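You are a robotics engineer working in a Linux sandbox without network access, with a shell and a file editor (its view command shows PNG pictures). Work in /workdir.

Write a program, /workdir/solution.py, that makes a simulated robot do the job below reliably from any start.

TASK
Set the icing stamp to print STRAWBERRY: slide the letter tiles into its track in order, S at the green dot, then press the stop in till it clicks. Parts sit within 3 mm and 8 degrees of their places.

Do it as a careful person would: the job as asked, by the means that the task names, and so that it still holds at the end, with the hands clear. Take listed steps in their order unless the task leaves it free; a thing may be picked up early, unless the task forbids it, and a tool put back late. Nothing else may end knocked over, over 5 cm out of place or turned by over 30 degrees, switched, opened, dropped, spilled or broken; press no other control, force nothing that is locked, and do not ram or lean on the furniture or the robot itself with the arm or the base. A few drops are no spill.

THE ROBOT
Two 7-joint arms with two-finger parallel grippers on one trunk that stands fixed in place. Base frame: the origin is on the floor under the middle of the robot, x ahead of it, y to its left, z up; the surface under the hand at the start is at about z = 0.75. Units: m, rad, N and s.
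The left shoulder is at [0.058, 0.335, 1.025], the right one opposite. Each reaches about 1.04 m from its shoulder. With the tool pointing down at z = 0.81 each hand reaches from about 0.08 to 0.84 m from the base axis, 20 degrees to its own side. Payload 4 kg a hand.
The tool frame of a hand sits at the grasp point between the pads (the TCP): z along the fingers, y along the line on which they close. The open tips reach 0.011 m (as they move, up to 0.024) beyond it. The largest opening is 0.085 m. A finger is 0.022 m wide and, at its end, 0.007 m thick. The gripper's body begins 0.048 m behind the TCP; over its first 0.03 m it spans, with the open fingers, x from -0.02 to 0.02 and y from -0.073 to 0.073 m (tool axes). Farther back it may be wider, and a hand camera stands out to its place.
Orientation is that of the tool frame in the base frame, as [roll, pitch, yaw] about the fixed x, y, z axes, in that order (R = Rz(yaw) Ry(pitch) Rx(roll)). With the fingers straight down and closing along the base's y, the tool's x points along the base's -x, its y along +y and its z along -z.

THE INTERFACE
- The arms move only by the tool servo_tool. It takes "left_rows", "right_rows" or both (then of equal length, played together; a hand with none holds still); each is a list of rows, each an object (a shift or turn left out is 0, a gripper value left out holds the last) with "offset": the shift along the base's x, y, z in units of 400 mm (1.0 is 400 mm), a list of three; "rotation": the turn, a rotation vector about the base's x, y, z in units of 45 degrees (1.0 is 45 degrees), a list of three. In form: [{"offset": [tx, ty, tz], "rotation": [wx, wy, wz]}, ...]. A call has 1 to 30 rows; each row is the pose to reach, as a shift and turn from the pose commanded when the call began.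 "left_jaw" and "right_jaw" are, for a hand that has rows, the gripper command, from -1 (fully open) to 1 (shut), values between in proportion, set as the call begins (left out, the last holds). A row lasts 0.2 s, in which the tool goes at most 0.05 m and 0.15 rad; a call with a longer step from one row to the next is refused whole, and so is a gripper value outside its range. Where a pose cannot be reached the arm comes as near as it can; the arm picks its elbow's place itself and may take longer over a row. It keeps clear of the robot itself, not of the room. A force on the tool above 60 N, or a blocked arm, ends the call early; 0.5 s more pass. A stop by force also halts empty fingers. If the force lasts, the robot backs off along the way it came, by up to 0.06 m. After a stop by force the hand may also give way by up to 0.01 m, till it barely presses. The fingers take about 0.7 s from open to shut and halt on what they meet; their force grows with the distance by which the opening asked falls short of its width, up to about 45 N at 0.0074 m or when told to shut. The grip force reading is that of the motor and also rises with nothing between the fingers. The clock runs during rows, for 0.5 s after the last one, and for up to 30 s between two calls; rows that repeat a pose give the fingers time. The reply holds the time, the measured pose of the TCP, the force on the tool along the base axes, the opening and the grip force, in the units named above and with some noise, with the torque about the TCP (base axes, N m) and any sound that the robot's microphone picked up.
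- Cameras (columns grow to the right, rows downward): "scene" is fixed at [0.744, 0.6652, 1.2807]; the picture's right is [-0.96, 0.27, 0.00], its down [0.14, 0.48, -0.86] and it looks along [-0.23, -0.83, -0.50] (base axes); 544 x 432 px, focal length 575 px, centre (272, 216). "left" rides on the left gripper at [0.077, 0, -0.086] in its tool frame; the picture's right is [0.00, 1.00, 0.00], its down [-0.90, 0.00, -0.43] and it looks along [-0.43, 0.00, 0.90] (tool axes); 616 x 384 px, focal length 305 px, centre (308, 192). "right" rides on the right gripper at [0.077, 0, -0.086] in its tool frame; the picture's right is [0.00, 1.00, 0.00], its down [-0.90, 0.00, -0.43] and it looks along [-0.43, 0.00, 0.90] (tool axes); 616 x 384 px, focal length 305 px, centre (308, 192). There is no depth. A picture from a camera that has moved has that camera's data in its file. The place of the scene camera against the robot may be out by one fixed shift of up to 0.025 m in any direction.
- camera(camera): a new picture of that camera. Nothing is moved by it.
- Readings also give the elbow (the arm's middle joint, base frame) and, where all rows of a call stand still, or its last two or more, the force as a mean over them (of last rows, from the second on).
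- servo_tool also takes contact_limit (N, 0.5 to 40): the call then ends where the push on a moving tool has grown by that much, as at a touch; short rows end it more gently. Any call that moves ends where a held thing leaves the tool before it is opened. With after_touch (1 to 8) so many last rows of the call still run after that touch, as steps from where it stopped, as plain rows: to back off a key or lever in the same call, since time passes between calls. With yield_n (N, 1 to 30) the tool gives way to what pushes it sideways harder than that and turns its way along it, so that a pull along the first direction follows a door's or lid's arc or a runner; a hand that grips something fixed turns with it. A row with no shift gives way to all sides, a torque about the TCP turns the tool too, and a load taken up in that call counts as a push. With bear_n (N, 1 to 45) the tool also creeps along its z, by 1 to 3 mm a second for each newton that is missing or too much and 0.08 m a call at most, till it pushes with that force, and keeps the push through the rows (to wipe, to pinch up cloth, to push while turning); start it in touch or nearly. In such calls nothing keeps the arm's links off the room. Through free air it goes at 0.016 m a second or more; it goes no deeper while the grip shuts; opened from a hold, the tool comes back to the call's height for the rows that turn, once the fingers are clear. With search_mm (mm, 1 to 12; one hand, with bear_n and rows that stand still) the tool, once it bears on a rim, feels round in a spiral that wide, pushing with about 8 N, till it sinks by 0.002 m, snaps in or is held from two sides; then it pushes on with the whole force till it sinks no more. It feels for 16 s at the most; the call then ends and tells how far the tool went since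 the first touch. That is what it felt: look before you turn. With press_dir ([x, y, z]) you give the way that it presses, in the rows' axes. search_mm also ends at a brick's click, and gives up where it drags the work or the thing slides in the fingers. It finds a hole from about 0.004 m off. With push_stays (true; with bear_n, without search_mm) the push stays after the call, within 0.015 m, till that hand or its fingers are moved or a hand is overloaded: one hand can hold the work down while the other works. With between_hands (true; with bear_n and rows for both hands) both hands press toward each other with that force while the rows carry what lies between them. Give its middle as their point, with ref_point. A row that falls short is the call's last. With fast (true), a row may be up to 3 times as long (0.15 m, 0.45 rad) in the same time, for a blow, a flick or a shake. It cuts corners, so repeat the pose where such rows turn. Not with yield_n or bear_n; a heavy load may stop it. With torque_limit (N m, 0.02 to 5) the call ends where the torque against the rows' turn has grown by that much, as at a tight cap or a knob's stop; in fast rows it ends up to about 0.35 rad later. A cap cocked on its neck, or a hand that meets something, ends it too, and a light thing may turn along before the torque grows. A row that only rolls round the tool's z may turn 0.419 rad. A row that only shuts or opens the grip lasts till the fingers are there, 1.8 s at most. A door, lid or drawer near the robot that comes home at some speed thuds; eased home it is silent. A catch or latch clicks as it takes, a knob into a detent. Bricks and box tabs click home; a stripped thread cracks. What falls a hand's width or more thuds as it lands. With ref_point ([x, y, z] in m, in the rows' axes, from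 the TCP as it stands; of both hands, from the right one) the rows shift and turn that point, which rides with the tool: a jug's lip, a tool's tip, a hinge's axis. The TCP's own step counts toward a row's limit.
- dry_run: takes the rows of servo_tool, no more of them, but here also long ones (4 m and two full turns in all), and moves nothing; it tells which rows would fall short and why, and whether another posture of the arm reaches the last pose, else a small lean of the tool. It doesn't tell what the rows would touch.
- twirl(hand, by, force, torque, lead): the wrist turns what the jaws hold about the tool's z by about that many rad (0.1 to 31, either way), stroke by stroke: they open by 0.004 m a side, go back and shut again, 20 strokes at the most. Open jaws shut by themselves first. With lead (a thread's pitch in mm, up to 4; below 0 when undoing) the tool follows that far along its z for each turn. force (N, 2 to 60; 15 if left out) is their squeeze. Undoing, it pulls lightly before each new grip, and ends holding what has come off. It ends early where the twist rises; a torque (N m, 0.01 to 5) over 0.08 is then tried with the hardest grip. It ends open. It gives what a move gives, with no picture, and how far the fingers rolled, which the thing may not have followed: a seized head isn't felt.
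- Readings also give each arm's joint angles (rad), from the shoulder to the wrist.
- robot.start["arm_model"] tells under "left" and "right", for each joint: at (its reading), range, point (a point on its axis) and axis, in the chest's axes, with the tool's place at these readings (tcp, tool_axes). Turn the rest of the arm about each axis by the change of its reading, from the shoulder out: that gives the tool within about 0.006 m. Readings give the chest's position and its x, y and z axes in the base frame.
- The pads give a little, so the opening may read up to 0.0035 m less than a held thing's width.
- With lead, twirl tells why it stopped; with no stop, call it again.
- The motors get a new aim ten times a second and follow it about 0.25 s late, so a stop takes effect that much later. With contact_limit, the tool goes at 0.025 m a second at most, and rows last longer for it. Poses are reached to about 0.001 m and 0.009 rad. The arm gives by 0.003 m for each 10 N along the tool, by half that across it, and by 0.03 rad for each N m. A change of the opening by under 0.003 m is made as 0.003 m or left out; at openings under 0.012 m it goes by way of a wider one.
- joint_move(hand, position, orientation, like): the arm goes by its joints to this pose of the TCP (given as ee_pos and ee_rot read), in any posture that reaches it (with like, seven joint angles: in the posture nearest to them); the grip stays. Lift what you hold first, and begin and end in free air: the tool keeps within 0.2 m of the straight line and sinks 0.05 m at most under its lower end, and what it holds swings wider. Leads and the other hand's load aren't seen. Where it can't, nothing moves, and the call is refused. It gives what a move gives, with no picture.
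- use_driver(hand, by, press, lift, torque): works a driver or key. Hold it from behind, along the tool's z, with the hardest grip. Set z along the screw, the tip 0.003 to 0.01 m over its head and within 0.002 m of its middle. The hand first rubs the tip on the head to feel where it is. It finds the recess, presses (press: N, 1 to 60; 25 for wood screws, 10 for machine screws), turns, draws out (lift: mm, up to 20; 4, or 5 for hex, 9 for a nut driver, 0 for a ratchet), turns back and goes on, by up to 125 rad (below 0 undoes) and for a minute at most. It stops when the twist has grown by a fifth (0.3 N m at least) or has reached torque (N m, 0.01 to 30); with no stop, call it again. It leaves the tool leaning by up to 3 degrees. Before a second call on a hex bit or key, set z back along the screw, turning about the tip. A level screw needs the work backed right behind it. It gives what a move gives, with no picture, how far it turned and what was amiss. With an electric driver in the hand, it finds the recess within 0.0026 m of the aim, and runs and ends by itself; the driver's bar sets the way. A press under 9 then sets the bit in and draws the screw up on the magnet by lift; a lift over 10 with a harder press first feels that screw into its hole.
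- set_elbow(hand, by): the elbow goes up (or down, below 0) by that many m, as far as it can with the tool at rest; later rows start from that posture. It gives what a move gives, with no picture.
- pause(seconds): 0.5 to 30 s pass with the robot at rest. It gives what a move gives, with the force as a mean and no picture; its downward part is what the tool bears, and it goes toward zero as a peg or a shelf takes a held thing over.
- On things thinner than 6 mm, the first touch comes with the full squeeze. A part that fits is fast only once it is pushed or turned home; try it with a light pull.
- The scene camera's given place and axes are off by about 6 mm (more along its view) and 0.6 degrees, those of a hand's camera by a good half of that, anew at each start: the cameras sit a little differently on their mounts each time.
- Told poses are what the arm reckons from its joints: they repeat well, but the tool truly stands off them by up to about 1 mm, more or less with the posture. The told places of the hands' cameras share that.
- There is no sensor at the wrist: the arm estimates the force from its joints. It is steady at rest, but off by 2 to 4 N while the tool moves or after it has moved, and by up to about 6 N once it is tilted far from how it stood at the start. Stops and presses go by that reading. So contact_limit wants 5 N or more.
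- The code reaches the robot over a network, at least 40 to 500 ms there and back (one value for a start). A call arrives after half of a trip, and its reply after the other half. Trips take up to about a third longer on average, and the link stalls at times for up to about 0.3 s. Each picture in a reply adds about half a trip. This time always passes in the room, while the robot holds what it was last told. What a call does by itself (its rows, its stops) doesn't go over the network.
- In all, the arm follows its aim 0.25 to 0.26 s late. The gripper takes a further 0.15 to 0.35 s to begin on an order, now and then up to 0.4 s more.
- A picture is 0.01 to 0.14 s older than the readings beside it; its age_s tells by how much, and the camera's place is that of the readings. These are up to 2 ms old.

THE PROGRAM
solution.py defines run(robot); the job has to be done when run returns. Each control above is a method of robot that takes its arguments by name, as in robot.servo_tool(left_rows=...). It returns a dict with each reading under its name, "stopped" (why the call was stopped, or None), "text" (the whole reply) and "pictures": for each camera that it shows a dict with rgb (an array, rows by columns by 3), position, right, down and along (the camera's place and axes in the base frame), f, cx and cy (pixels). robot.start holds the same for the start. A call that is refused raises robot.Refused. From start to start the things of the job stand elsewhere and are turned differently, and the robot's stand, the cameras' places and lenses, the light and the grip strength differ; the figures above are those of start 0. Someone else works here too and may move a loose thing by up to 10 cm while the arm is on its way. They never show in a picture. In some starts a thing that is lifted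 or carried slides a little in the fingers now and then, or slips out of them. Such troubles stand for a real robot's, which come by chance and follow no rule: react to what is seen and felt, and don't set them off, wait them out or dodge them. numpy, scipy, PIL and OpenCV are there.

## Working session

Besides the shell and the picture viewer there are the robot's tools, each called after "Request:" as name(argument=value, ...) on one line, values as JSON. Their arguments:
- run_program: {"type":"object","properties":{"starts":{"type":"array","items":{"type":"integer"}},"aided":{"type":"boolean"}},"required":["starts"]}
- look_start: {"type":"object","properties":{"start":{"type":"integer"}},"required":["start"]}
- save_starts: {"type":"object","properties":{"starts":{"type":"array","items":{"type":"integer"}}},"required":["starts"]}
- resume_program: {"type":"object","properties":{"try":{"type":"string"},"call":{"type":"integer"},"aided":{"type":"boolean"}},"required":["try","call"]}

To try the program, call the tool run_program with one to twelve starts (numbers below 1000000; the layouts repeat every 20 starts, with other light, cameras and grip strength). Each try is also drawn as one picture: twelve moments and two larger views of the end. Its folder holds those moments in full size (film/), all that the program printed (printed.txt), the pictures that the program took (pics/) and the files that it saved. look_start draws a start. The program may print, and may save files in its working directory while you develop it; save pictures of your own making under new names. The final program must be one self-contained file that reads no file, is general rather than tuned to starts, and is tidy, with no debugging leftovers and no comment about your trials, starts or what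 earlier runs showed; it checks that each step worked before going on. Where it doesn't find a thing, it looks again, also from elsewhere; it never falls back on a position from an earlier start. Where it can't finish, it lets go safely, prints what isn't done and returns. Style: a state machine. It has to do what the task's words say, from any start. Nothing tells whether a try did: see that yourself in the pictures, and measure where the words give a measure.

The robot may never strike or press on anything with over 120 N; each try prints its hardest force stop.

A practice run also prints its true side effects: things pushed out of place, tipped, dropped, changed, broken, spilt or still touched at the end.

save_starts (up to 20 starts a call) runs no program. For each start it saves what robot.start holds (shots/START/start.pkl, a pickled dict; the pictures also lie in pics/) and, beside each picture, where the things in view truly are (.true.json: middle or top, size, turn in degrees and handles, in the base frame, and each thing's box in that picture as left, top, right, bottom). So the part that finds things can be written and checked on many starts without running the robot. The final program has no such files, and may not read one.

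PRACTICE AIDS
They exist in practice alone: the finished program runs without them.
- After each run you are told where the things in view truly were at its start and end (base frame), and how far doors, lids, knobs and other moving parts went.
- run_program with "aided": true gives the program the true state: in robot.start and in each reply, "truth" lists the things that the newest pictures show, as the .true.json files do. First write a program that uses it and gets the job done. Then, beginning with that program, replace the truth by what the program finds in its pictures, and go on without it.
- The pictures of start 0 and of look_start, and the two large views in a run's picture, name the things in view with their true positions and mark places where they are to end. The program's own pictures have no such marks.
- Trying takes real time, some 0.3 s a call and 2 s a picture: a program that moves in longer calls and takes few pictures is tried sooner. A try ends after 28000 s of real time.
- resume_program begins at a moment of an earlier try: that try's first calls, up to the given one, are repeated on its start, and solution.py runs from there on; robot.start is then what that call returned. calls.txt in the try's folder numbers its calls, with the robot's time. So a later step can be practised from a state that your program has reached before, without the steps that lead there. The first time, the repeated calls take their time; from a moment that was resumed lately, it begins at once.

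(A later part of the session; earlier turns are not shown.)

Request:
run_program(starts=[85,79,84,80,61,62,66,68,69,70,71,73], aided=true)

```text
start 85: the program ran to its end; ended at 556 s after 393 calls; force stops 0; side effects: none; picture: runs/032_start85/film.png
truly, at the start (base frame, m): icing stamp middle [0.765, -0.027, 0.767], turned 77.0 degrees; letter s tile middle [0.665, -0.029, 0.762], turned -76.0 degrees; letter t tile middle [0.539, 0.0, 0.762], turned 136.0 degrees; letter r tile middle [0.58, -0.125, 0.762], turned -99.0 degrees; letter a tile middle [0.617, 0.085, 0.762], turned 146.0 degrees; letter w tile middle [0.595, -0.064, 0.762], turned -68.0 degrees; letter b tile middle [0.57, 0.148, 0.762], turned -11.0 degrees; letter e tile middle [0.662, -0.078, 0.762], turned -111.0 degrees; letter r tile middle [0.545, -0.07, 0.762], turned -92.0 degrees; letter r tile middle [0.67, 0.046, 0.762], turned -88.0 degrees; letter y tile middle [0.53, -0.141, 0.762], turned -16.0 degrees; end stop middle [0.541, -0.231, 0.76], turned 28.0 degrees; icing scraper middle [0.658, 0.2, 0.756], turned -82.0 degrees; icing spatula middle [0.859, -0.195, 0.764], turned 2.0 degrees
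truly, at the end (base frame, m): icing stamp middle [0.765, -0.026, 0.767], turned 77.0 degrees; letter s tile middle [0.787, 0.07, 0.782], turned 76.0 degrees; letter t tile middle [0.783, 0.05, 0.782], turned 76.0 degrees; letter r tile middle [0.756, -0.066, 0.782], turned 76.0 degrees; letter a tile middle [0.774, 0.012, 0.782], turned 76.0 degrees; letter w tile middle [0.77, -0.008, 0.782], turned 76.0 degrees; letter b tile middle [0.765, -0.027, 0.782], turned 76.0 degrees; letter e tile middle [0.761, -0.047, 0.782], turned 76.0 degrees; letter r tile middle [0.752, -0.085, 0.782], turned 76.0 degrees; letter r tile middle [0.778, 0.031, 0.782], turned 76.0 degrees; letter y tile middle [0.747, -0.105, 0.782], turned 76.0 degrees; end stop middle [0.742, -0.129, 0.781], turned 78.0 degrees
truly, parts that move: front carrier clip turns from 0 (shut) to 168 (open) degrees: 166 at the start, 166 to 166 on the way, 166 at the end
Done: the track reads STRAWBERRY from the green dot, and the stop has clicked.
clock 555.6 pics 68

start 79: the program ran to its end; ended at 729 s after 428 calls; force stops 0; side effects: none; picture: runs/032_start79/film.png
truly, at the start (base frame, m): icing stamp middle [0.803, 0.137, 0.767], turned 89.0 degrees; letter s tile middle [0.691, 0.189, 0.762], turned -89.0 degrees; letter t tile middle [0.648, 0.15, 0.762], turned -100.0 degrees; letter r tile middle [0.68, -0.005, 0.762], turned -80.0 degrees; letter a tile middle [0.707, 0.241, 0.762], turned -80.0 degrees; letter w tile middle [0.582, 0.149, 0.762], turned 135.0 degrees; letter b tile middle [0.613, 0.237, 0.762], turned 69.0 degrees; letter e tile middle [0.731, 0.08, 0.762], turned -134.0 degrees; letter r tile middle [0.622, 0.085, 0.762], turned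 -167.0 degrees; letter r tile middle [0.732, 0.149, 0.762], turned -6.0 degrees; letter y tile middle [0.585, 0.012, 0.762], turned -101.0 degrees; end stop middle [0.629, 0.022, 0.76], turned -173.0 degrees; icing scraper middle [0.707, 0.35, 0.756], turned -82.0 degrees; strawberry middle [0.741, 0.607, 0.767], turned 172.0 degrees; strawberry middle [0.71, 0.652, 0.77], turned -80.0 degrees; icing spatula middle [0.909, -0.045, 0.764], turned 2.0 degrees
truly, at the end (base frame, m): icing stamp middle [0.803, 0.137, 0.767], turned 89.0 degrees; letter s tile middle [0.804, 0.235, 0.782], turned 88.0 degrees; letter t tile middle [0.804, 0.215, 0.782], turned 88.0 degrees; letter r tile middle [0.802, 0.076, 0.782], turned 88.0 degrees; letter a tile middle [0.803, 0.175, 0.782], turned 88.0 degrees; letter w tile middle [0.803, 0.156, 0.782], turned 88.0 degrees; letter b tile middle [0.803, 0.136, 0.782], turned 88.0 degrees; letter e tile middle [0.803, 0.116, 0.782], turned 88.0 degrees; letter r tile middle [0.802, 0.096, 0.782], turned 88.0 degrees; letter r tile middle [0.804, 0.195, 0.782], turned 88.0 degrees; letter y tile middle [0.802, 0.056, 0.782], turned 88.0 degrees; end stop middle [0.802, 0.031, 0.781], turned 179.0 degrees; strawberry middle [0.71, 0.652, 0.77], turned -80.0 degrees; strawberry middle [0.741, 0.607, 0.767], turned 172.0 degrees; side plate middle [0.75, 0.65, 0.76], turned -90.0 degrees; strawberry middle [0.786, 0.632, 0.772], turned 70.0 degrees
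truly, parts that move: front carrier clip turns from 0 (shut) to 168 (open) degrees: 166 at the start, 166 to 166 on the way, 166 at the end
Setback with the R: it has slipped out of the fingers
Done: the track reads STRAWBERRY from the green dot, and the stop has clicked.
clock 728.6 pics 82

start 84: the program ran to its end; ended at 488 s after 346 calls; force stops 0; side effects: none; picture: runs/032_start84/film.png
truly, at the start (base frame, m): icing stamp middle [0.818, 0.076, 0.767], turned -89.0 degrees; letter s tile middle [0.636, 0.142, 0.762], turned 178.0 degrees; letter t tile middle [0.55, 0.165, 0.762], turned -116.0 degrees; letter r tile middle [0.706, 0.087, 0.762], turned 55.0 degrees; letter a tile middle [0.752, 0.223, 0.762], turned -102.0 degrees; letter w tile middle [0.702, -0.025, 0.762], turned -62.0 degrees; letter b tile middle [0.546, 0.216, 0.762], turned 168.0 degrees; letter e tile middle [0.634, 0.067, 0.762], turned -88.0 degrees; letter r tile middle [0.539, 0.073, 0.762], turned -70.0 degrees; letter r tile middle [0.699, 0.167, 0.762], turned -58.0 degrees; letter y tile middle [0.615, 0.015, 0.762], turned 71.0 degrees; end stop middle [0.575, -0.107, 0.76], turned 39.0 degrees; icing scraper middle [0.658, 0.3, 0.756], turned -82.0 degrees
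truly, at the end (base frame, m): icing stamp middle [0.817, 0.076, 0.767], turned -89.0 degrees; letter s tile middle [0.819, -0.022, 0.782], turned -86.0 degrees; letter t tile middle [0.819, -0.002, 0.782], turned -86.0 degrees; letter r tile middle [0.816, 0.117, 0.782], turned -86.0 degrees; letter a tile middle [0.818, 0.038, 0.782], turned -86.0 degrees; letter w tile middle [0.818, 0.058, 0.782], turned -86.0 degrees; letter b tile middle [0.817, 0.078, 0.782], turned -86.0 degrees; letter e tile middle [0.817, 0.097, 0.782], turned -86.0 degrees; letter r tile middle [0.816, 0.137, 0.782], turned -86.0 degrees; letter r tile middle [0.818, 0.018, 0.782], turned -86.0 degrees; letter y tile middle [0.815, 0.157, 0.782], turned -86.0 degrees; end stop middle [0.815, 0.182, 0.781], turned 91.0 degrees; strawberry middle [0.66, 0.602, 0.77], turned -80.0 degrees; strawberry middle [0.691, 0.557, 0.767], turned 172.0 degrees; side plate middle [0.7, 0.6, 0.76], turned -90.0 degrees; strawberry middle [0.722, 0.633, 0.77], turned -60.0 degrees
truly, parts that move: front carrier clip turns from 0 (shut) to 168 (open) degrees: 166 at the start, 166 to 166 on the way, 166 at the end
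Setback with the Y: the fingers did not close on it
Done: the track reads STRAWBERRY from the green dot, and the stop has clicked.
clock 488.1 pics 66

start 80: the program ran to its end; ended at 660 s after 479 calls; force stops 0; side effects: none; picture: runs/032_start80/film.png
truly, at the start (base frame, m): icing stamp middle [0.727, 0.084, 0.767], turned -98.0 degrees; letter s tile middle [0.655, 0.072, 0.762], turned -91.0 degrees; letter t tile middle [0.537, 0.12, 0.762], turned -79.0 degrees; letter r tile middle [0.581, -0.08, 0.762], turned 15.0 degrees; letter a tile middle [0.633, 0.179, 0.762], turned -84.0 degrees; letter w tile middle [0.554, 0.021, 0.762], turned -45.0 degrees; letter b tile middle [0.546, 0.167, 0.762], turned 118.0 degrees; letter e tile middle [0.635, -0.012, 0.762], turned -54.0 degrees; letter r tile middle [0.565, 0.073, 0.762], turned -96.0 degrees; letter r tile middle [0.653, 0.13, 0.762], turned 32.0 degrees; letter y tile middle [0.651, -0.09, 0.762], turned -85.0 degrees; end stop middle [0.585, -0.141, 0.76], turned 63.0 degrees; icing scraper middle [0.658, 0.3, 0.756], turned -82.0 degrees; icing spatula middle [0.859, -0.095, 0.764], turned 2.0 degrees; strawberry middle [0.691, 0.557, 0.767], turned 172.0 degrees; strawberry middle [0.66, 0.602, 0.77], turned -80.0 degrees
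truly, at the end (base frame, m): icing stamp middle [0.725, 0.084, 0.767], turned -98.0 degrees; letter s tile middle [0.712, -0.013, 0.782], turned -95.0 degrees; letter t tile middle [0.715, 0.007, 0.782], turned -95.0 degrees; letter r tile middle [0.731, 0.125, 0.782], turned -95.0 degrees; letter a tile middle [0.72, 0.046, 0.782], turned -95.0 degrees; letter w tile middle [0.723, 0.066, 0.782], turned -95.0 degrees; letter b tile middle [0.725, 0.086, 0.782], turned -95.0 degrees; letter e tile middle [0.728, 0.105, 0.782], turned -95.0 degrees; letter r tile middle [0.717, 0.026, 0.782], turned -95.0 degrees; letter r tile middle [0.733, 0.145, 0.782], turned -95.0 degrees; letter y tile middle [0.736, 0.165, 0.782], turned -95.0 degrees; end stop middle [0.739, 0.189, 0.781], turned 83.0 degrees; icing scraper middle [0.658, 0.3, 0.756], turned -82.0 degrees
truly, parts that move: front carrier clip turns from 0 (shut) to 168 (open) degrees: 166 at the start, 166 to 166 on the way, 166 at the end; turntable platter turns from 0 (shut) to 360 (open) degrees: 0 at the start, 0 to 0 on the way, 0 at the end
Setback with the R: it has slipped out of the fingers
Setback with the R: the left arm was stopped: stopped in row 1 (left hand): the held thing left the tool; the commanded pose is now the measured one
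Setback with the R: it has slipped out of the fingers
Done: the track reads STRAWBERRY from the green dot, and the stop has clicked.
clock 659.8 pics 110

start 61: the program ran to its end; ended at 572 s after 332 calls; force stops 0; side effects: none; picture: runs/032_start61/film.png
truly, at the start (base frame, m): icing stamp middle [0.756, -0.079, 0.767], turned -94.0 degrees; letter s tile middle [0.692, -0.087, 0.762], turned -83.0 degrees; letter t tile middle [0.587, -0.049, 0.762], turned -93.0 degrees; letter r tile middle [0.682, -0.169, 0.762], turned -93.0 degrees; letter a tile middle [0.69, 0.024, 0.762], turned -69.0 degrees; letter w tile middle [0.588, -0.115, 0.762], turned -82.0 degrees; letter b tile middle [0.614, 0.021, 0.762], turned 142.0 degrees; letter e tile middle [0.684, -0.131, 0.762], turned -89.0 degrees; letter r tile middle [0.636, -0.109, 0.762], turned -71.0 degrees; letter r tile middle [0.635, -0.069, 0.762], turned -89.0 degrees; letter y tile middle [0.586, -0.176, 0.762], turned 76.0 degrees; end stop middle [0.667, -0.267, 0.76], turned 32.0 degrees; icing scraper middle [0.708, 0.15, 0.756], turned -82.0 degrees
truly, at the end (base frame, m): icing stamp middle [0.755, -0.079, 0.767], turned -94.0 degrees; letter s tile middle [0.749, -0.178, 0.782], turned -92.0 degrees; letter t tile middle [0.75, -0.158, 0.782], turned -92.0 degrees; letter r tile middle [0.759, -0.019, 0.782], turned -92.0 degrees; letter a tile middle [0.753, -0.118, 0.782], turned -92.0 degrees; letter w tile middle [0.754, -0.098, 0.782], turned -92.0 degrees; letter b tile middle [0.755, -0.078, 0.782], turned -92.0 degrees; letter e tile middle [0.757, -0.059, 0.782], turned -92.0 degrees; letter r tile middle [0.758, -0.039, 0.782], turned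 -92.0 degrees; letter r tile middle [0.751, -0.138, 0.782], turned -92.0 degrees; letter y tile middle [0.761, 0.001, 0.782], turned -92.0 degrees; end stop middle [0.762, 0.026, 0.781], turned 86.0 degrees
truly, parts that move: front carrier clip turns from 0 (shut) to 168 (open) degrees: 166 at the start, 166 to 166 on the way, 166 at the end
Done: the track reads STRAWBERRY from the green dot, and the stop has clicked.
clock 571.9 pics 59

start 62: the program ran to its end; ended at 456 s after 342 calls; force stops 0; side effects: none; picture: runs/032_start62/film.png
truly, at the start (base frame, m): icing stamp middle [0.664, 0.121, 0.767], turned -88.0 degrees; letter s tile middle [0.572, 0.118, 0.762], turned 110.0 degrees; letter t tile middle [0.607, 0.236, 0.762], turned -96.0 degrees; letter r tile middle [0.53, 0.058, 0.762], turned -179.0 degrees; letter a tile middle [0.545, 0.219, 0.762], turned -16.0 degrees; letter w tile middle [0.484, 0.014, 0.762], turned 45.0 degrees; letter b tile middle [0.523, 0.314, 0.762], turned -120.0 degrees; letter e tile middle [0.596, 0.026, 0.762], turned -72.0 degrees; letter r tile middle [0.502, 0.118, 0.762], turned 58.0 degrees; letter r tile middle [0.583, 0.177, 0.762], turned -88.0 degrees; letter y tile middle [0.597, -0.078, 0.762], turned -100.0 degrees; end stop middle [0.534, -0.029, 0.76], turned -68.0 degrees; icing scraper middle [0.608, 0.35, 0.756], turned -82.0 degrees; strawberry middle [0.641, 0.607, 0.767], turned 172.0 degrees; strawberry middle [0.61, 0.652, 0.77], turned -80.0 degrees; strawberry puree jug middle [0.785, 0.515, 0.8], turned -30.0 degrees
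truly, at the end (base frame, m): icing stamp middle [0.663, 0.121, 0.767], turned -88.0 degrees; letter s tile middle [0.667, 0.023, 0.782], turned -85.0 degrees; letter t tile middle [0.666, 0.043, 0.782], turned -85.0 degrees; letter r tile middle [0.665, 0.063, 0.782], turned -85.0 degrees; letter a tile middle [0.664, 0.083, 0.782], turned -85.0 degrees; letter w tile middle [0.664, 0.102, 0.782], turned -85.0 degrees; letter b tile middle [0.663, 0.122, 0.782], turned -85.0 degrees; letter e tile middle [0.662, 0.142, 0.782], turned -85.0 degrees; letter r tile middle [0.66, 0.182, 0.782], turned -85.0 degrees; letter r tile middle [0.661, 0.162, 0.782], turned -85.0 degrees; letter y tile middle [0.659, 0.202, 0.782], turned -85.0 degrees; end stop middle [0.658, 0.227, 0.781], turned 2.0 degrees; icing scraper middle [0.608, 0.35, 0.756], turned -82.0 degrees
truly, parts that move: front carrier clip turns from 0 (shut) to 168 (open) degrees: 166 at the start, 166 to 166 on the way, 166 at the end; turntable platter turns from 0 (shut) to 360 (open) degrees: 0 at the start, 0 to 0 on the way, 0 at the end
Done: the track reads STRAWBERRY from the green dot, and the stop has clicked.
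clock 455.7 pics 60

start 66: the program ran to its end; ended at 408 s after 299 calls; force stops 0; side effects: none; picture: runs/032_start66/film.png
truly, at the start (base frame, m): icing stamp middle [0.783, -0.024, 0.767], turned -58.0 degrees; letter s tile middle [0.648, -0.023, 0.762], turned -84.0 degrees; letter t tile middle [0.59, 0.046, 0.762], turned -38.0 degrees; letter r tile middle [0.648, -0.152, 0.762], turned -100.0 degrees; letter a tile middle [0.63, 0.097, 0.762], turned -78.0 degrees; letter w tile middle [0.543, -0.078, 0.762], turned -125.0 degrees; letter b tile middle [0.534, 0.052, 0.762], turned -14.0 degrees; letter e tile middle [0.653, -0.091, 0.762], turned -94.0 degrees; letter r tile middle [0.579, -0.027, 0.762], turned -83.0 degrees; letter r tile middle [0.659, 0.035, 0.762], turned -80.0 degrees; letter y tile middle [0.57, -0.144, 0.762], turned -114.0 degrees; end stop middle [0.608, -0.228, 0.76], turned 107.0 degrees; icing spatula middle [0.859, -0.195, 0.764], turned 2.0 degrees; icing scraper middle [0.658, 0.2, 0.756], turned -82.0 degrees
truly, at the end (base frame, m): icing stamp middle [0.783, -0.023, 0.767], turned -58.0 degrees; letter s tile middle [0.836, -0.107, 0.782], turned -55.0 degrees; letter t tile middle [0.825, -0.09, 0.782], turned -55.0 degrees; letter r tile middle [0.75, 0.028, 0.782], turned -55.0 degrees; letter a tile middle [0.804, -0.056, 0.782], turned -55.0 degrees; letter w tile middle [0.793, -0.039, 0.782], turned -55.0 degrees; letter b tile middle [0.782, -0.022, 0.782], turned -55.0 degrees; letter e tile middle [0.772, -0.006, 0.782], turned -55.0 degrees; letter r tile middle [0.761, 0.011, 0.782], turned -55.0 degrees; letter r tile middle [0.814, -0.073, 0.782], turned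 -55.0 degrees; letter y tile middle [0.74, 0.045, 0.782], turned -55.0 degrees; end stop middle [0.726, 0.066, 0.781], turned 122.0 degrees
truly, parts that move: front carrier clip turns from 0 (shut) to 168 (open) degrees: 166 at the start, 166 to 166 on the way, 166 at the end
Done: the track reads STRAWBERRY from the green dot, and the stop has clicked.
clock 407.8 pics 54

start 68: the program ran to its end; ended at 467 s after 318 calls; force stops 0; side effects: none; picture: runs/032_start68/film.png
truly, at the start (base frame, m): icing stamp middle [0.749, -0.029, 0.767], turned -93.0 degrees; letter s tile middle [0.69, 0.069, 0.762], turned -92.0 degrees; letter t tile middle [0.552, 0.045, 0.762], turned 153.0 degrees; letter r tile middle [0.681, -0.087, 0.762], turned -54.0 degrees; letter a tile middle [0.566, 0.096, 0.762], turned 176.0 degrees; letter w tile middle [0.577, -0.085, 0.762], turned -92.0 degrees; letter b tile middle [0.536, 0.152, 0.762], turned -10.0 degrees; letter e tile middle [0.636, -0.15, 0.762], turned 165.0 degrees; letter r tile middle [0.533, -0.066, 0.762], turned -86.0 degrees; letter r tile middle [0.63, 0.047, 0.762], turned -91.0 degrees; letter y tile middle [0.669, 0.006, 0.762], turned -108.0 degrees; end stop middle [0.607, -0.216, 0.76], turned -74.0 degrees; icing scraper middle [0.658, 0.2, 0.756], turned -82.0 degrees; strawberry middle [0.66, 0.502, 0.77], turned -80.0 degrees; side plate middle [0.7, 0.5, 0.76], turned -90.0 degrees
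truly, at the end (base frame, m): icing stamp middle [0.749, -0.029, 0.767], turned -93.0 degrees; letter s tile middle [0.744, -0.128, 0.782], turned -91.0 degrees; letter t tile middle [0.745, -0.108, 0.782], turned -90.0 degrees; letter r tile middle [0.752, 0.032, 0.782], turned -90.0 degrees; letter a tile middle [0.747, -0.068, 0.782], turned -90.0 degrees; letter w tile middle [0.748, -0.048, 0.782], turned -90.0 degrees; letter b tile middle [0.749, -0.028, 0.782], turned -90.0 degrees; letter e tile middle [0.75, -0.008, 0.782], turned -90.0 degrees; letter r tile middle [0.751, 0.012, 0.782], turned -90.0 degrees; letter r tile middle [0.746, -0.088, 0.782], turned -90.0 degrees; letter y tile middle [0.753, 0.052, 0.782], turned -90.0 degrees; end stop middle [0.754, 0.076, 0.781], turned -3.0 degrees
truly, parts that move: front carrier clip turns from 0 (shut) to 168 (open) degrees: 166 at the start, 166 to 166 on the way, 166 at the end
Done: the track reads STRAWBERRY from the green dot, and the stop has clicked.
clock 466.6 pics 58

start 69: the program ran to its end; ended at 533 s after 356 calls; force stops 0; side effects: none; picture: runs/032_start69/film.png
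truly, at the start (base frame, m): icing stamp middle [0.732, 0.131, 0.767], turned -104.0 degrees; letter s tile middle [0.641, 0.115, 0.762], turned -83.0 degrees; letter t tile middle [0.532, 0.267, 0.762], turned 153.0 degrees; letter r tile middle [0.598, -0.026, 0.762], turned 133.0 degrees; letter a tile middle [0.592, 0.214, 0.762], turned -90.0 degrees; letter w tile middle [0.535, 0.057, 0.762], turned -87.0 degrees; letter b tile middle [0.639, 0.22, 0.762], turned 158.0 degrees; letter e tile middle [0.57, 0.126, 0.762], turned -88.0 degrees; letter r tile middle [0.611, 0.032, 0.762], turned 87.0 degrees; letter r tile middle [0.599, 0.168, 0.762], turned -71.0 degrees; letter y tile middle [0.648, -0.03, 0.762], turned 90.0 degrees; end stop middle [0.532, -0.056, 0.76], turned -178.0 degrees; icing spatula middle [0.859, -0.045, 0.764], turned 2.0 degrees; icing scraper middle [0.657, 0.35, 0.756], turned -82.0 degrees
truly, at the end (base frame, m): icing stamp middle [0.731, 0.131, 0.767], turned -103.0 degrees; letter s tile middle [0.709, 0.035, 0.782], turned -101.0 degrees; letter t tile middle [0.713, 0.055, 0.782], turned -100.0 degrees; letter r tile middle [0.745, 0.191, 0.782], turned -101.0 degrees; letter a tile middle [0.722, 0.094, 0.782], turned -100.0 degrees; letter w tile middle [0.727, 0.113, 0.782], turned -100.0 degrees; letter b tile middle [0.731, 0.132, 0.782], turned -100.0 degrees; letter e tile middle [0.736, 0.152, 0.782], turned -100.0 degrees; letter r tile middle [0.741, 0.171, 0.782], turned -100.0 degrees; letter r tile middle [0.718, 0.074, 0.782], turned -100.0 degrees; letter y tile middle [0.75, 0.21, 0.782], turned -101.0 degrees; end stop middle [0.755, 0.234, 0.781], turned 167.0 degrees; icing scraper middle [0.657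, 0.35, 0.756], turned -82.0 degrees
truly, parts that move: front carrier clip turns from 0 (shut) to 168 (open) degrees: 166 at the start, 166 to 166 on the way, 166 at the end; turntable platter turns from 0 (shut) to 360 (open) degrees: 0 at the start, 0 to 0 on the way, 0 at the end
Setback with the S: it has slipped out of the fingers
Done: the track reads STRAWBERRY from the green dot, and the stop has clicked.
clock 533.0 pics 69

start 70: the program ran to its end; ended at 501 s after 327 calls; force stops 0; side effects: none; picture: runs/032_start70/film.png
truly, at the start (base frame, m): icing stamp middle [0.734, -0.029, 0.767], turned -106.0 degrees; letter s tile middle [0.546, -0.03, 0.762], turned -56.0 degrees; letter t tile middle [0.61, 0.05, 0.762], turned -153.0 degrees; letter r tile middle [0.575, -0.152, 0.762], turned -113.0 degrees; letter a tile middle [0.618, 0.095, 0.762], turned -105.0 degrees; letter w tile middle [0.483, -0.052, 0.762], turned -16.0 degrees; letter b tile middle [0.514, 0.157, 0.762], turned 30.0 degrees; letter e tile middle [0.642, -0.113, 0.762], turned -57.0 degrees; letter r tile middle [0.535, -0.076, 0.762], turned -63.0 degrees; letter r tile middle [0.633, -0.008, 0.762], turned 115.0 degrees; letter y tile middle [0.492, -0.123, 0.762], turned -113.0 degrees; end stop middle [0.488, -0.178, 0.76], turned -61.0 degrees; icing scraper middle [0.608, 0.2, 0.756], turned -82.0 degrees; front carrier clip middle [0.811, 0.11, 0.82], turned to 166.0 degrees (shut 0.0, open 168.0); strawberry middle [0.641, 0.457, 0.767], turned 172.0 degrees; strawberry puree jug middle [0.785, 0.365, 0.8], turned -30.0 degrees
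truly, at the end (base frame, m): icing stamp middle [0.734, -0.028, 0.767], turned -106.0 degrees; letter s tile middle [0.707, -0.123, 0.782], turned -103.0 degrees; letter t tile middle [0.712, -0.104, 0.782], turned -103.0 degrees; letter r tile middle [0.75, 0.03, 0.782], turned -103.0 degrees; letter a tile middle [0.723, -0.066, 0.782], turned -103.0 degrees; letter w tile middle [0.728, -0.047, 0.782], turned -103.0 degrees; letter b tile middle [0.734, -0.027, 0.782], turned -103.0 degrees; letter e tile middle [0.739, -0.008, 0.782], turned -103.0 degrees; letter r tile middle [0.745, 0.011, 0.782], turned -103.0 degrees; letter r tile middle [0.717, -0.085, 0.782], turned -103.0 degrees; letter y tile middle [0.755, 0.05, 0.782], turned -104.0 degrees; end stop middle [0.762, 0.073, 0.781], turned -16.0 degrees; side plate middle [0.65, 0.5, 0.76], turned -90.0 degrees; strawberry puree jug middle [0.785, 0.365, 0.8], turned -30.0 degrees
truly, parts that move: front carrier clip turns from 0 (shut) to 168 (open) degrees: 166 at the start, 166 to 166 on the way, 166 at the end
Done: the track reads STRAWBERRY from the green dot, and the stop has clicked.
clock 501.3 pics 58

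start 71: the program ran to its end; ended at 435 s after 309 calls; force stops 0; side effects: none; picture: runs/032_start71/film.png
truly, at the start (base frame, m): icing stamp middle [0.809, 0.089, 0.767], turned -95.0 degrees; letter s tile middle [0.678, 0.072, 0.762], turned -86.0 degrees; letter t tile middle [0.637, 0.129, 0.762], turned -64.0 degrees; letter r tile middle [0.693, -0.077, 0.762], turned 162.0 degrees; letter a tile middle [0.594, 0.084, 0.762], turned -96.0 degrees; letter w tile middle [0.612, 0.041, 0.762], turned -96.0 degrees; letter b tile middle [0.618, 0.175, 0.762], turned -122.0 degrees; letter e tile middle [0.681, 0.023, 0.762], turned -102.0 degrees; letter r tile middle [0.735, 0.149, 0.762], turned -97.0 degrees; letter r tile middle [0.733, 0.194, 0.762], turned -95.0 degrees; letter y tile middle [0.736, 0.071, 0.762], turned -127.0 degrees; end stop middle [0.593, -0.039, 0.76], turned 32.0 degrees; icing scraper middle [0.707, 0.3, 0.756], turned -82.0 degrees
truly, at the end (base frame, m): icing stamp middle [0.808, 0.089, 0.767], turned -95.0 degrees; letter s tile middle [0.799, -0.009, 0.782], turned -92.0 degrees; letter t tile middle [0.801, 0.011, 0.782], turned -92.0 degrees; letter r tile middle [0.813, 0.15, 0.782], turned -93.0 degrees; letter a tile middle [0.805, 0.051, 0.782], turned -92.0 degrees; letter w tile middle [0.807, 0.071, 0.782], turned -92.0 degrees; letter b tile middle [0.808, 0.09, 0.782], turned -92.0 degrees; letter e tile middle [0.81, 0.11, 0.782], turned -92.0 degrees; letter r tile middle [0.803, 0.031, 0.782], turned -92.0 degrees; letter r tile middle [0.812, 0.13, 0.782], turned -92.0 degrees; letter y tile middle [0.815, 0.17, 0.782], turned -92.0 degrees; end stop middle [0.818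, 0.194, 0.781], turned 85.0 degrees; side plate middle [0.75, 0.6, 0.76], turned -90.0 degrees
truly, parts that move: front carrier clip turns from 0 (shut) to 168 (open) degrees: 166 at the start, 166 to 166 on the way, 166 at the end
Done: the track reads STRAWBERRY from the green dot, and the stop has clicked.
clock 435.2 pics 57

start 73: the program ran to its end; ended at 559 s after 334 calls; force stops 0; side effects: none; picture: runs/032_start73/film.png
truly, at the start (base frame, m): icing stamp middle [0.787, 0.133, 0.767], turned -87.0 degrees; letter s tile middle [0.718, 0.026, 0.762], turned -71.0 degrees; letter t tile middle [0.582, 0.102, 0.762], turned -80.0 degrees; letter r tile middle [0.637, 0.135, 0.762], turned -87.0 degrees; letter a tile middle [0.688, 0.22, 0.762], turned -97.0 degrees; letter w tile middle [0.597, 0.052, 0.762], turned -69.0 degrees; letter b tile middle [0.587, 0.282, 0.762], turned 54.0 degrees; letter e tile middle [0.671, 0.027, 0.762], turned 86.0 degrees; letter r tile middle [0.581, 0.148, 0.762], turned -132.0 degrees; letter r tile middle [0.704, 0.171, 0.762], turned -89.0 degrees; letter y tile middle [0.644, -0.036, 0.762], turned 71.0 degrees; end stop middle [0.671, -0.091, 0.76], turned -164.0 degrees; icing scraper middle [0.708, 0.35, 0.756], turned -82.0 degrees; strawberry middle [0.71, 0.652, 0.77], turned -80.0 degrees
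truly, at the end (base frame, m): icing stamp middle [0.786, 0.133, 0.767], turned -86.0 degrees; letter s tile middle [0.792, 0.035, 0.782], turned -84.0 degrees; letter t tile middle [0.791, 0.055, 0.782], turned -84.0 degrees; letter r tile middle [0.79, 0.074, 0.782], turned -84.0 degrees; letter a tile middle [0.788, 0.094, 0.782], turned -84.0 degrees; letter w tile middle [0.787, 0.114, 0.782], turned -84.0 degrees; letter b tile middle [0.786, 0.134, 0.782], turned -84.0 degrees; letter e tile middle [0.785, 0.154, 0.782], turned -84.0 degrees; letter r tile middle [0.783, 0.174, 0.782], turned -84.0 degrees; letter r tile middle [0.782, 0.194, 0.782], turned -84.0 degrees; letter y tile middle [0.781, 0.214, 0.782], turned -84.0 degrees; end stop middle [0.779, 0.238, 0.781], turned -87.0 degrees; icing scraper middle [0.708, 0.35, 0.756], turned -82.0 degrees
truly, parts that move: front carrier clip turns from 0 (shut) to 168 (open) degrees: 166 at the start, 166 to 166 on the way, 166 at the end
Done: the track reads STRAWBERRY from the green dot, and the stop has clicked.
clock 558.6 pics 60
```

```bash
cd /workdir; for d in runs/032_*; do echo "$d: $(grep -h 'heights' $d/trace.txt | sed 's/ \+/ /g' | tr '\n' ';' | cut -c1-150) $(grep -h ' press ' $d/trace.txt | grep '\[' | tail -1| sed 's/ \+/ /g')"; done; grep -v " pic \|parked\|choose\|inspect" runs/032_start80/trace.txt | grep -B7 -A9 SETBACK | cut -c1-220; echo; grep -v " pic \|parked\|choose\|inspect" runs/032_start84/trace.txt | grep -B3 -A6 SETBACK | cut -c1-220
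```

```text
runs/032_start61:  547.7 heights 44.88 [-2.36 -2.67];  560.3 press 22 [-106.76 8.7 45.96] [0.7, 0.1, 23.1] True None
runs/032_start62:  434.7 heights 44.77 [-2.23 -2.33];  447.5 press 30 [-108.1 8.4 46.09] [-2.0, -0.5, 32.5] True None
runs/032_start66:  382.7 heights 45.42 [-2.25 -2.24];  399.6 press 38 [-105.18 9.06 47.59] [-1.1, 0.1, 3.9] True stopped in row 11 (right hand): the arm was blocked; the commanded pose is now the measured one
runs/032_start68:  440.6 heights 44.46 [-2.06 -2.3 ];  454.8 press 30 [-108.41 9.01 45.96] [-1.5, 2.2, 32.0] True None
runs/032_start69:  507.7 heights 44.87 [-2.48 -2.26];  524.4 press 38 [-108.68 9.31 46.59] [-2.3, 1.3, 4.6] True stopped in row 11 (left hand): the arm was blocked; the commanded pose is now the measured one
runs/032_start70:  478.1 heights 46.06 [-2.12 -2.09];  489.1 press 22 [-106.24 8.49 47.09] [-2.9, 0.9, 23.7] True None
runs/032_start71:  416.3 heights 44.82 [-2.26 -2.26];  426.3 press 22 [-105.48 8.89 46.11] [-4.2, -1.0, 24.1] True None
runs/032_start73:  534.9 heights 44.85 [-2.29 -2.49];  547.2 press 22 [-107.55 8.51 46.16] [-2.5, 2.4, 23.6] True None
runs/032_start79:  704.7 heights 44.74 [-2.2 -2.41];  717.8 press 22 [-106.46 -8.98 45.93] [-1.8, 2.8, 23.6] True None
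runs/032_start80:  636.0 heights 44.34 [-2. -1.9];  649.1 press 30 [-106.31 9.24 45.79] [0.7, 1.8, 31.1] True None
runs/032_start84:  464.2 heights 44.96 [-2.47 -2.45];  477.8 press 30 [-105.64 9.89 46.25] [-4.2, 3.1, 32.3] True None
runs/032_start85:  533.8 heights 44.37 [-2.13 -1.93];  546.5 press 30 [-107.22 -8.78 45.77] [-3.0, -3.3, 32.1] True None
 252.6   lowered [-106.24    2.54   38.37] [-0.2, 0.4, 0.5]
 257.3   slid [-67.34   4.63  39.07] [0.9, -2.0, -1.1]
 258.1 check_row 
 259.8   row [('A', ([6.5, 0.6]), 3), ('W', ([-13.6,   0.4]), 4), ('B', ([-33.7,   0.5]), 2), ('E', ([-68.9,   0.2]), 0)]
 263.0 grip R upright [651.17 130.01] yaw 32 left h 0.55 t 0.45 cost 0.3/3.2 -> [0.65 0.12] h -0.84 c 0.2
 269.1   width 17.9 [653.58 130.71 767.81]
 269.1 put_down 
 275.6 SETBACK it has slipped out of the fingers at [651.89 123.49 805.26] [-27.21 -76.75  55.26] j=[-0.089, 0.813, -0.469, 1.616, 0.171, 0.401, 0.513] stopped=stopped in row 3 (left hand): the held thing left the tool; 
 275.6 recover 
 275.6 check_row 
 276.2 SETBACK the left arm was stopped: stopped in row 1 (left hand): the held thing left the tool; the commanded pose is now the measured one at [658.   132.89 806.06] [-37.37 -72.03  56.06] j=[-0.059, 0.796, -0.417, 1
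 276.2 recover 
 276.2 check_row 
 277.9   row [('A', ([6.4, 0.6]), 4), ('W', ([-13.6,   0.4]), 3), ('B', ([-33.6,   0.4]), 3), ('E', ([-68.8,   0.2]), 0)]
 279.6   row [('A', ([5.5, 0.6]), 3), ('W', ([-14.4,   0.4]), 3), ('B', ([-34.3,   0.4]), 3), ('E', ([-69.4,  -0. ]), 0)]
 279.6 search 
 297.8   examined tile on its back [752.34 -96.46 750.  ] 182.04 0.31
 342.1   examined tile on its side [595.78 176.86 750.  ] 272.47 0.74
 344.9 grip tile on its side [595.95 176.52] yaw 274 left h -1.50 t -0.44 cost 0.4/0.7 -> [0.6  0.18] h 0.70 c 0.9
 351.8   width 22.1 [595.84 173.68 759.34]
--
 372.7 grip R upright [579.12 -79.7 ] yaw 15 left h 0.26 t 0.45 cost 0.3/3.9 -> [ 0.58 -0.08] h -1.48 c 0.4
 380.2   width 17.9 [580.75 -79.06 767.12]
 380.2 put_down 
 389.8   down [574.83 -77.51 767.86] [575.18 -76.99 767.2 ] [0.2, 0.4, -0.3] 17.9
 396.1 grip R upright [573.34 -75.46] yaw 276 left h 0.10 t 0.45 cost 0.2/0.2
 401.8   width 20.0 [575.06 -75.17 766.98]
 401.8 insert_tile 
 405.8 SETBACK it has slipped out of the fingers at [656.18 107.64 820.48] [-13.24 -70.17  70.48] j=[0.398, 0.719, -0.066, 1.637, 0.534, 0.41, -0.822] stopped=stopped in row 9 (left hand): the held thing left the tool; t
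 405.8 recover 
 405.8 check_row 
 407.0   row [('A', ([6.4, 0.6]), 3), ('W', ([-13.7,   0.4]), 4), ('B', ([-33.7,   0.5]), 2), ('E', ([-68.8,   0.2]), 0)]
 408.5   row [('A', ([5.3, 0.6]), 3), ('W', ([-14.6,   0.6]), 3), ('B', ([-34.4,   0.5]), 3), ('E', ([-69.6,   0.1]), 0)]
 408.5 search 
 418.9   examined tile on its back [668.58 123.64 750.  ] 243.69 0.92
 423.0 grip tile on its back [667.86 122.46] yaw 243 left h -2.04 t -0.44 cost 0.9/1.2 -> [0.65 0.13] h 0.70 c 0.9
 430.7   width 20.0 [666.18 119.73 758.89]
 430.7 put_down 

 330.1   row [('B', ([-2.4,  0.4]), 3), ('E', ([-22.2,   0.4]), 3), ('R', ([-42.3,   0.4]), 2), ('R', ([-68.9,   0.6]), 1)]
 333.5 grip Y upright [615.88  15.94] yaw 72 left h -1.89 t 0.45 cost 0.9/4.3 -> [0.63 0.03] h 0.56 c 0.4
 341.1   width 0.0 [615.85  13.68 767.1 ]
 343.1 SETBACK the fingers did not close on it at [615.85  13.68 767.2 ] [  59.2  -202.58   17.2 ] j=[-0.042, 1.201, -0.834, 1.082, 0.36, 1.035, 1.365] stopped=None
 343.1 recover 
 343.1 check_row 
 348.1   row [('B', ([-2.1,  0.3]), 2), ('E', ([-21.9,   0.3]), 3), ('R', ([-42. ,   0.4]), 3), ('R', ([-68.6,   0.5]), 1)]
 349.6   row [('B', ([-2.3,  0.4]), 2), ('E', ([-21.9,   0.3]), 3), ('R', ([-42. ,   0.4]), 3), ('R', ([-68.6,   0.6]), 2)]
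 358.5 grip Y upright [608.98  92.66] yaw 71 left h 1.23 t 0.45 cost 0.9/4.2 -> [0.63 0.1 ] h -1.21 c 0.4
 368.9   width 18.0 [610.36  94.61 767.22]
```

```bash
cd /workdir; sed -n 283,335p dev/p5_job.py; cat dev/p4_plan.py
```

```text
        self.parts.append(part)
        return part

    def compare(self):
        """Take the first pictures again: a part that is caught on something else shows as a change."""
        self.look_at_pocket()
        known = [Thing(tile.name, self.stamp.to_base(tile.place), self.stamp.yaw + tile.yaw)
                 for tile in self.placed(self.row(self.look_at_stamp()))]
        base = FLOOR + 16 * MM * (len(known) < self.count)  # what hides a letter lies on top of the row
        self.use(self.hands[0])
        changes = []
        for place, before in self.overview:
            view = self.look(place, HIGH, opening=0.02)
            if view and np.linalg.norm(view.place - before.place) < 5 * MM:
                self.observe(view)
                for change in find_changes(view, before, known + self.parts):
                    on_stamp = view.relevelled(change, base + 18 * MM)
                    changes.append(over(on_stamp, base) if self.planner.at_stamp(on_stamp) else over(change, MM))
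        self.debug('changes', [(change / MM).round() for change in changes])
        if self.wanted_is_known():
            return self.choose
        if not changes:
            self.spent["detours"] += 1
            raise Setback("it is not to be seen")
        alike = [[other for other in changes if distance(change, other) < 15 * MM] for change in changes]
        return self.rescue(np.median(max(alike, key=len), 0))

    def rescue(self, place, lie="caught"):
        """The state that takes a part that is caught at this place to the bare table."""
        self.spent["detours"] += 1
        self.part = Thing("stop" if self.wanted == "stop" else "tile", place, self.stamp.yaw, lie=lie)
        self.plan = self.planner.rescue(self.part, self.hands)
        if self.plan is None:
            raise Setback("it is caught out of reach")
        self.use(self.plan.grip.hand)
        return self.grip

    # ---- states: taking a part

    def inspect(self):
        """Look at the part from close above, and plan the grip from that."""
        grip, old = self.plan.grip, self.part
        self.use(grip.hand)
        self.looked_with.add(grip.hand)
        view = self.look(old.place - 25 * MM * direction(grip.heading), CLOSE, grip.heading, grip.opening)
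        seen = self.observe(view) if view else []
        if old in self.parts:
            self.parts.remove(old)
            if view and old.lie != "upright" and (part := fit_outline([view], old)).score > 0.5:
                seen.append(part)
                self.parts.append(part)
        self.part = next((p for p in seen if p.name == old.name and distance(p.place, old.place) < 15 * MM), None)
        if self.part is None:

# ---------------------------------------------------------------- planning grips

LOW_THINGS, FULL_STAMP = 27 * MM, 47 * MM           # heights to keep above
RAISE_FROM, RAISE_TO = np.radians(-25), np.radians(48)  # tilts between which a fallen part is stood up
SQUARE = np.arange(4) * QUARTER
GRIP_AHEAD = 2 * MM
FREE_RADIUS = 37 * MM


@dataclass
class Grip:
    hand: Hand
    tip: np.ndarray
    heading: float
    tilt: float
    roll: float
    opening: float
    cost: float


@dataclass
class Plan:
    """A grip, and where the part is then put down; without a release it goes into the stamp."""
    grip: Grip
    release: Grip = None
    cost: float = 0.0


class Planner:
    """Chooses how to take a part so that it gets a step nearer to the track."""

    def __init__(self, table, stamp, hands):
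        self.table, self.stamp, self.points = table, stamp, {}
        self.failed = []  # grips that have not worked
        pocket = stamp.to_base([POCKET, 0, 40 * MM])
        self.hand, self.side = min(((hand, side) for hand in hands for side in (-1, 1)), key=lambda choice: (
            choice[0].strain(pocket, wrap(stamp.yaw + choice[1] * QUARTER)),
            abs(wrap(stamp.yaw + choice[1] * QUARTER)), distance(pocket, choice[0].shoulder)))

    @property
    def heading(self):
        """The heading of the hand that works at the stamp."""
        return wrap(self.stamp.yaw + self.side * QUARTER)

    def at_stamp(self, points, margin=0.0):
        """Which of the points lie over the stamp."""
        return (abs(self.stamp.to_local(points)[..., :2]) - margin < (0.127, 0.019)).all(-1)

    def crosses_stamp(self, start, end):
        return self.at_stamp(np.linspace(start, end, 40), 27 * MM).any()

    def crowding(self, tip, axes, opening):
        """A cost that is high where the hand would meet something, and low where it only comes near."""
        key = round(opening / MM)
        if key not in self.points:
            self.points[key] = hand_points(opening)
        points = tip + self.points[key] @ axes.T
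        heights, taken = points[:, 2] - TABLE, self.table.taken(points)
        hits = np.sum(taken & (heights < LOW_THINGS) | self.at_stamp(points) & (heights < FULL_STAMP))
        return 4 * (hits > 0) + 0.5 * hits + 0.01 * np.sum(taken & (heights < 0.13))

    def pose(self, hand, tip, heading, tilt, opening, roll=0.0):
        cost = hand.strain(tip, heading, tilt, roll)
        if cost < math.inf:
            cost += self.crowding(tip, tool_axes(heading, tilt, roll), opening) + (hand is not self.hand)
            cost += 4 * sum(distance(tip, g.tip) < 6 * MM and abs(heading - g.heading) < 0.15 for g in self.failed)
        return Grip(hand, tip, heading, tilt, roll, opening, cost)

    def grips(self, part, hands, turns, tilt=TILT):
        """The reachable grips whose heading is turned so far from the part's x."""
        ahead, height = GRIP_AHEAD, 18.5 * MM if part.name == "stop" else 17.5 * MM
        if part.lie == "caught":
            ahead, height = 0, 15 * MM
        elif part.lie != "upright":
            ahead, height = (3.2 * MM, 9.5 * MM) if tilt < 0 else (0, 11 * MM)
        grips = []
        for turn in turns:
            heading = wrap(part.yaw + turn)
            corners = part.solids[0] if part.lie == "upright" else np.vstack(part.solids)
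            opening = np.ptp(corners @ direction(turn + QUARTER)) + 9 * MM
            tip = part.place + ahead * direction(heading) + height * UP
            grips += [self.pose(hand, tip, heading, tilt, opening) for hand in hands]
        return [grip for grip in grips if grip.cost < math.inf]

    def useful_grips(self, part, hands):
        """The grips from which the part can be put in the track or, if fallen, be stood up."""
        if part.lie == "upright":
            turns = SQUARE if part.name == "stop" else [self.side * QUARTER]
            return self.grips(part, [hand for hand in hands if hand is self.hand], turns)
        if part.lie == "upside down":
            return self.grips(part, hands, SQUARE if part.name == "stop" else SQUARE[::2], RAISE_FROM)
        return self.grips(part, hands, [0], RAISE_FROM)

    def spots(self, start):
        """Free places on the table, each with the cost of taking a part there from the start."""
        pocket = self.stamp.to_base([POCKET, 0, 0])
        return [(spot, 8 * distance(spot, start) + 3 * distance(spot, pocket) + 2 * self.crosses_stamp(start, spot)
                 + 15 * max(distance(spot, self.stamp.place) - 0.24, 0))
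                for spot in self.table.spots(FREE_RADIUS) if distance(spot, start) < 0.45]

    def any_release(self, hand, start, tilt):
        """The best way to put a held part down at this tilt, however it is then turned."""
        best = None
        for spot, cost in sorted(self.spots(start), key=lambda spot: spot[1]):
            for heading in np.radians(range(-120, 121, 20)):
                if (best is None or cost < best.cost) and hand.strain(over(spot, 0.06), heading) < math.inf:
                    release = self.pose(hand, over(spot, 15 * MM), heading, tilt, 40 * MM)
                    release.cost += cost
                    best = release if release.cost < (best.cost if best else math.inf) else best
        return best

    def rescue(self, part, hands):
        """The plan that takes a caught part to the bare table, or None.

        On the stamp the fingers close across the track, for which the hand has to lean back when far out;
        if that has failed, they close along it.
        """
        if self.at_stamp(part.place):
            tip = self.stamp.to_base(self.stamp.to_local(part.place) * (1, 0.4, 1)) + UP * (RIM - FLOOR + 6 * MM)
            failures = sum(distance(tip, grip.tip) < 25 * MM for grip in self.failed)
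            grips = [self.pose(hand, tip + UP * 18 * MM * abs(roll), wrap(self.stamp.yaw + turn), TILT, 39 * MM, roll)
                     for hand in hands for turn in SQUARE[failures % 2::2] for roll in np.radians(range(-18, 19, 2))]
        else:
            grips = self.grips(part, hands, np.radians(range(0, 360, 30)))
        grips = [grip for grip in grips if grip.cost < math.inf]
        grip = min(grips, key=lambda grip: grip.cost + 100 * abs(grip.roll), default=None)
        release = grip and self.any_release(grip.hand, part.place, TILT)
        return release and Plan(grip, release)

    def plan(self, part, hands, all_hands):
        """The cheapest plan for the part in which one of these hands takes it, or None."""
        plans = []
        for grip in self.useful_grips(part, hands):
            if part.lie == "upright":
                plans.append(Plan(grip, None, grip.cost))
            elif release := self.any_release(grip.hand, part.place, RAISE_TO):
                plans.append(Plan(grip, release, grip.cost + 0.3 * release.cost))
        if min((plan.cost for plan in plans), default=math.inf) > 4:
            plans += self.relays(part, hands, all_hands)
        return min(plans, key=lambda plan: plan.cost, default=None)

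    def relays(self, part, hands, all_hands):
        """Plans that put the part on a free spot, turned so that a useful grip is possible there."""
        grips = self.grips(part, hands, SQUARE if part.lie == "upright" or part.name == "stop" else SQUARE[::2])
        for grip in self.grips(part, hands, np.radians(range(10, 360, 20))):
            grip.cost += 4
            grips.append(grip)
        grips = sorted(grips, key=lambda grip: grip.cost)[:6]
        best = Plan(None, None, math.inf)
        for spot, cost in sorted(self.spots(part.place), key=lambda spot: spot[1]) if grips else []:
            for turn in np.radians(range(0, 360, 20)):
                if 2 + cost + grips[0].cost > best.cost:
                    break
                later = self.useful_grips(Thing(part.name, spot, part.yaw + turn, lie=part.lie), all_hands)
                for grip in grips if later else []:
                    tip = spot + yawed(turn) @ (grip.tip - part.place)
                    release = self.pose(grip.hand, tip, wrap(grip.heading + turn), TILT, grip.opening)
                    total = 2 + cost + grip.cost + release.cost + min(g.cost for g in later)
                    best = Plan(grip, release, total) if total < best.cost else best
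        return [best] if best.grip else []
```

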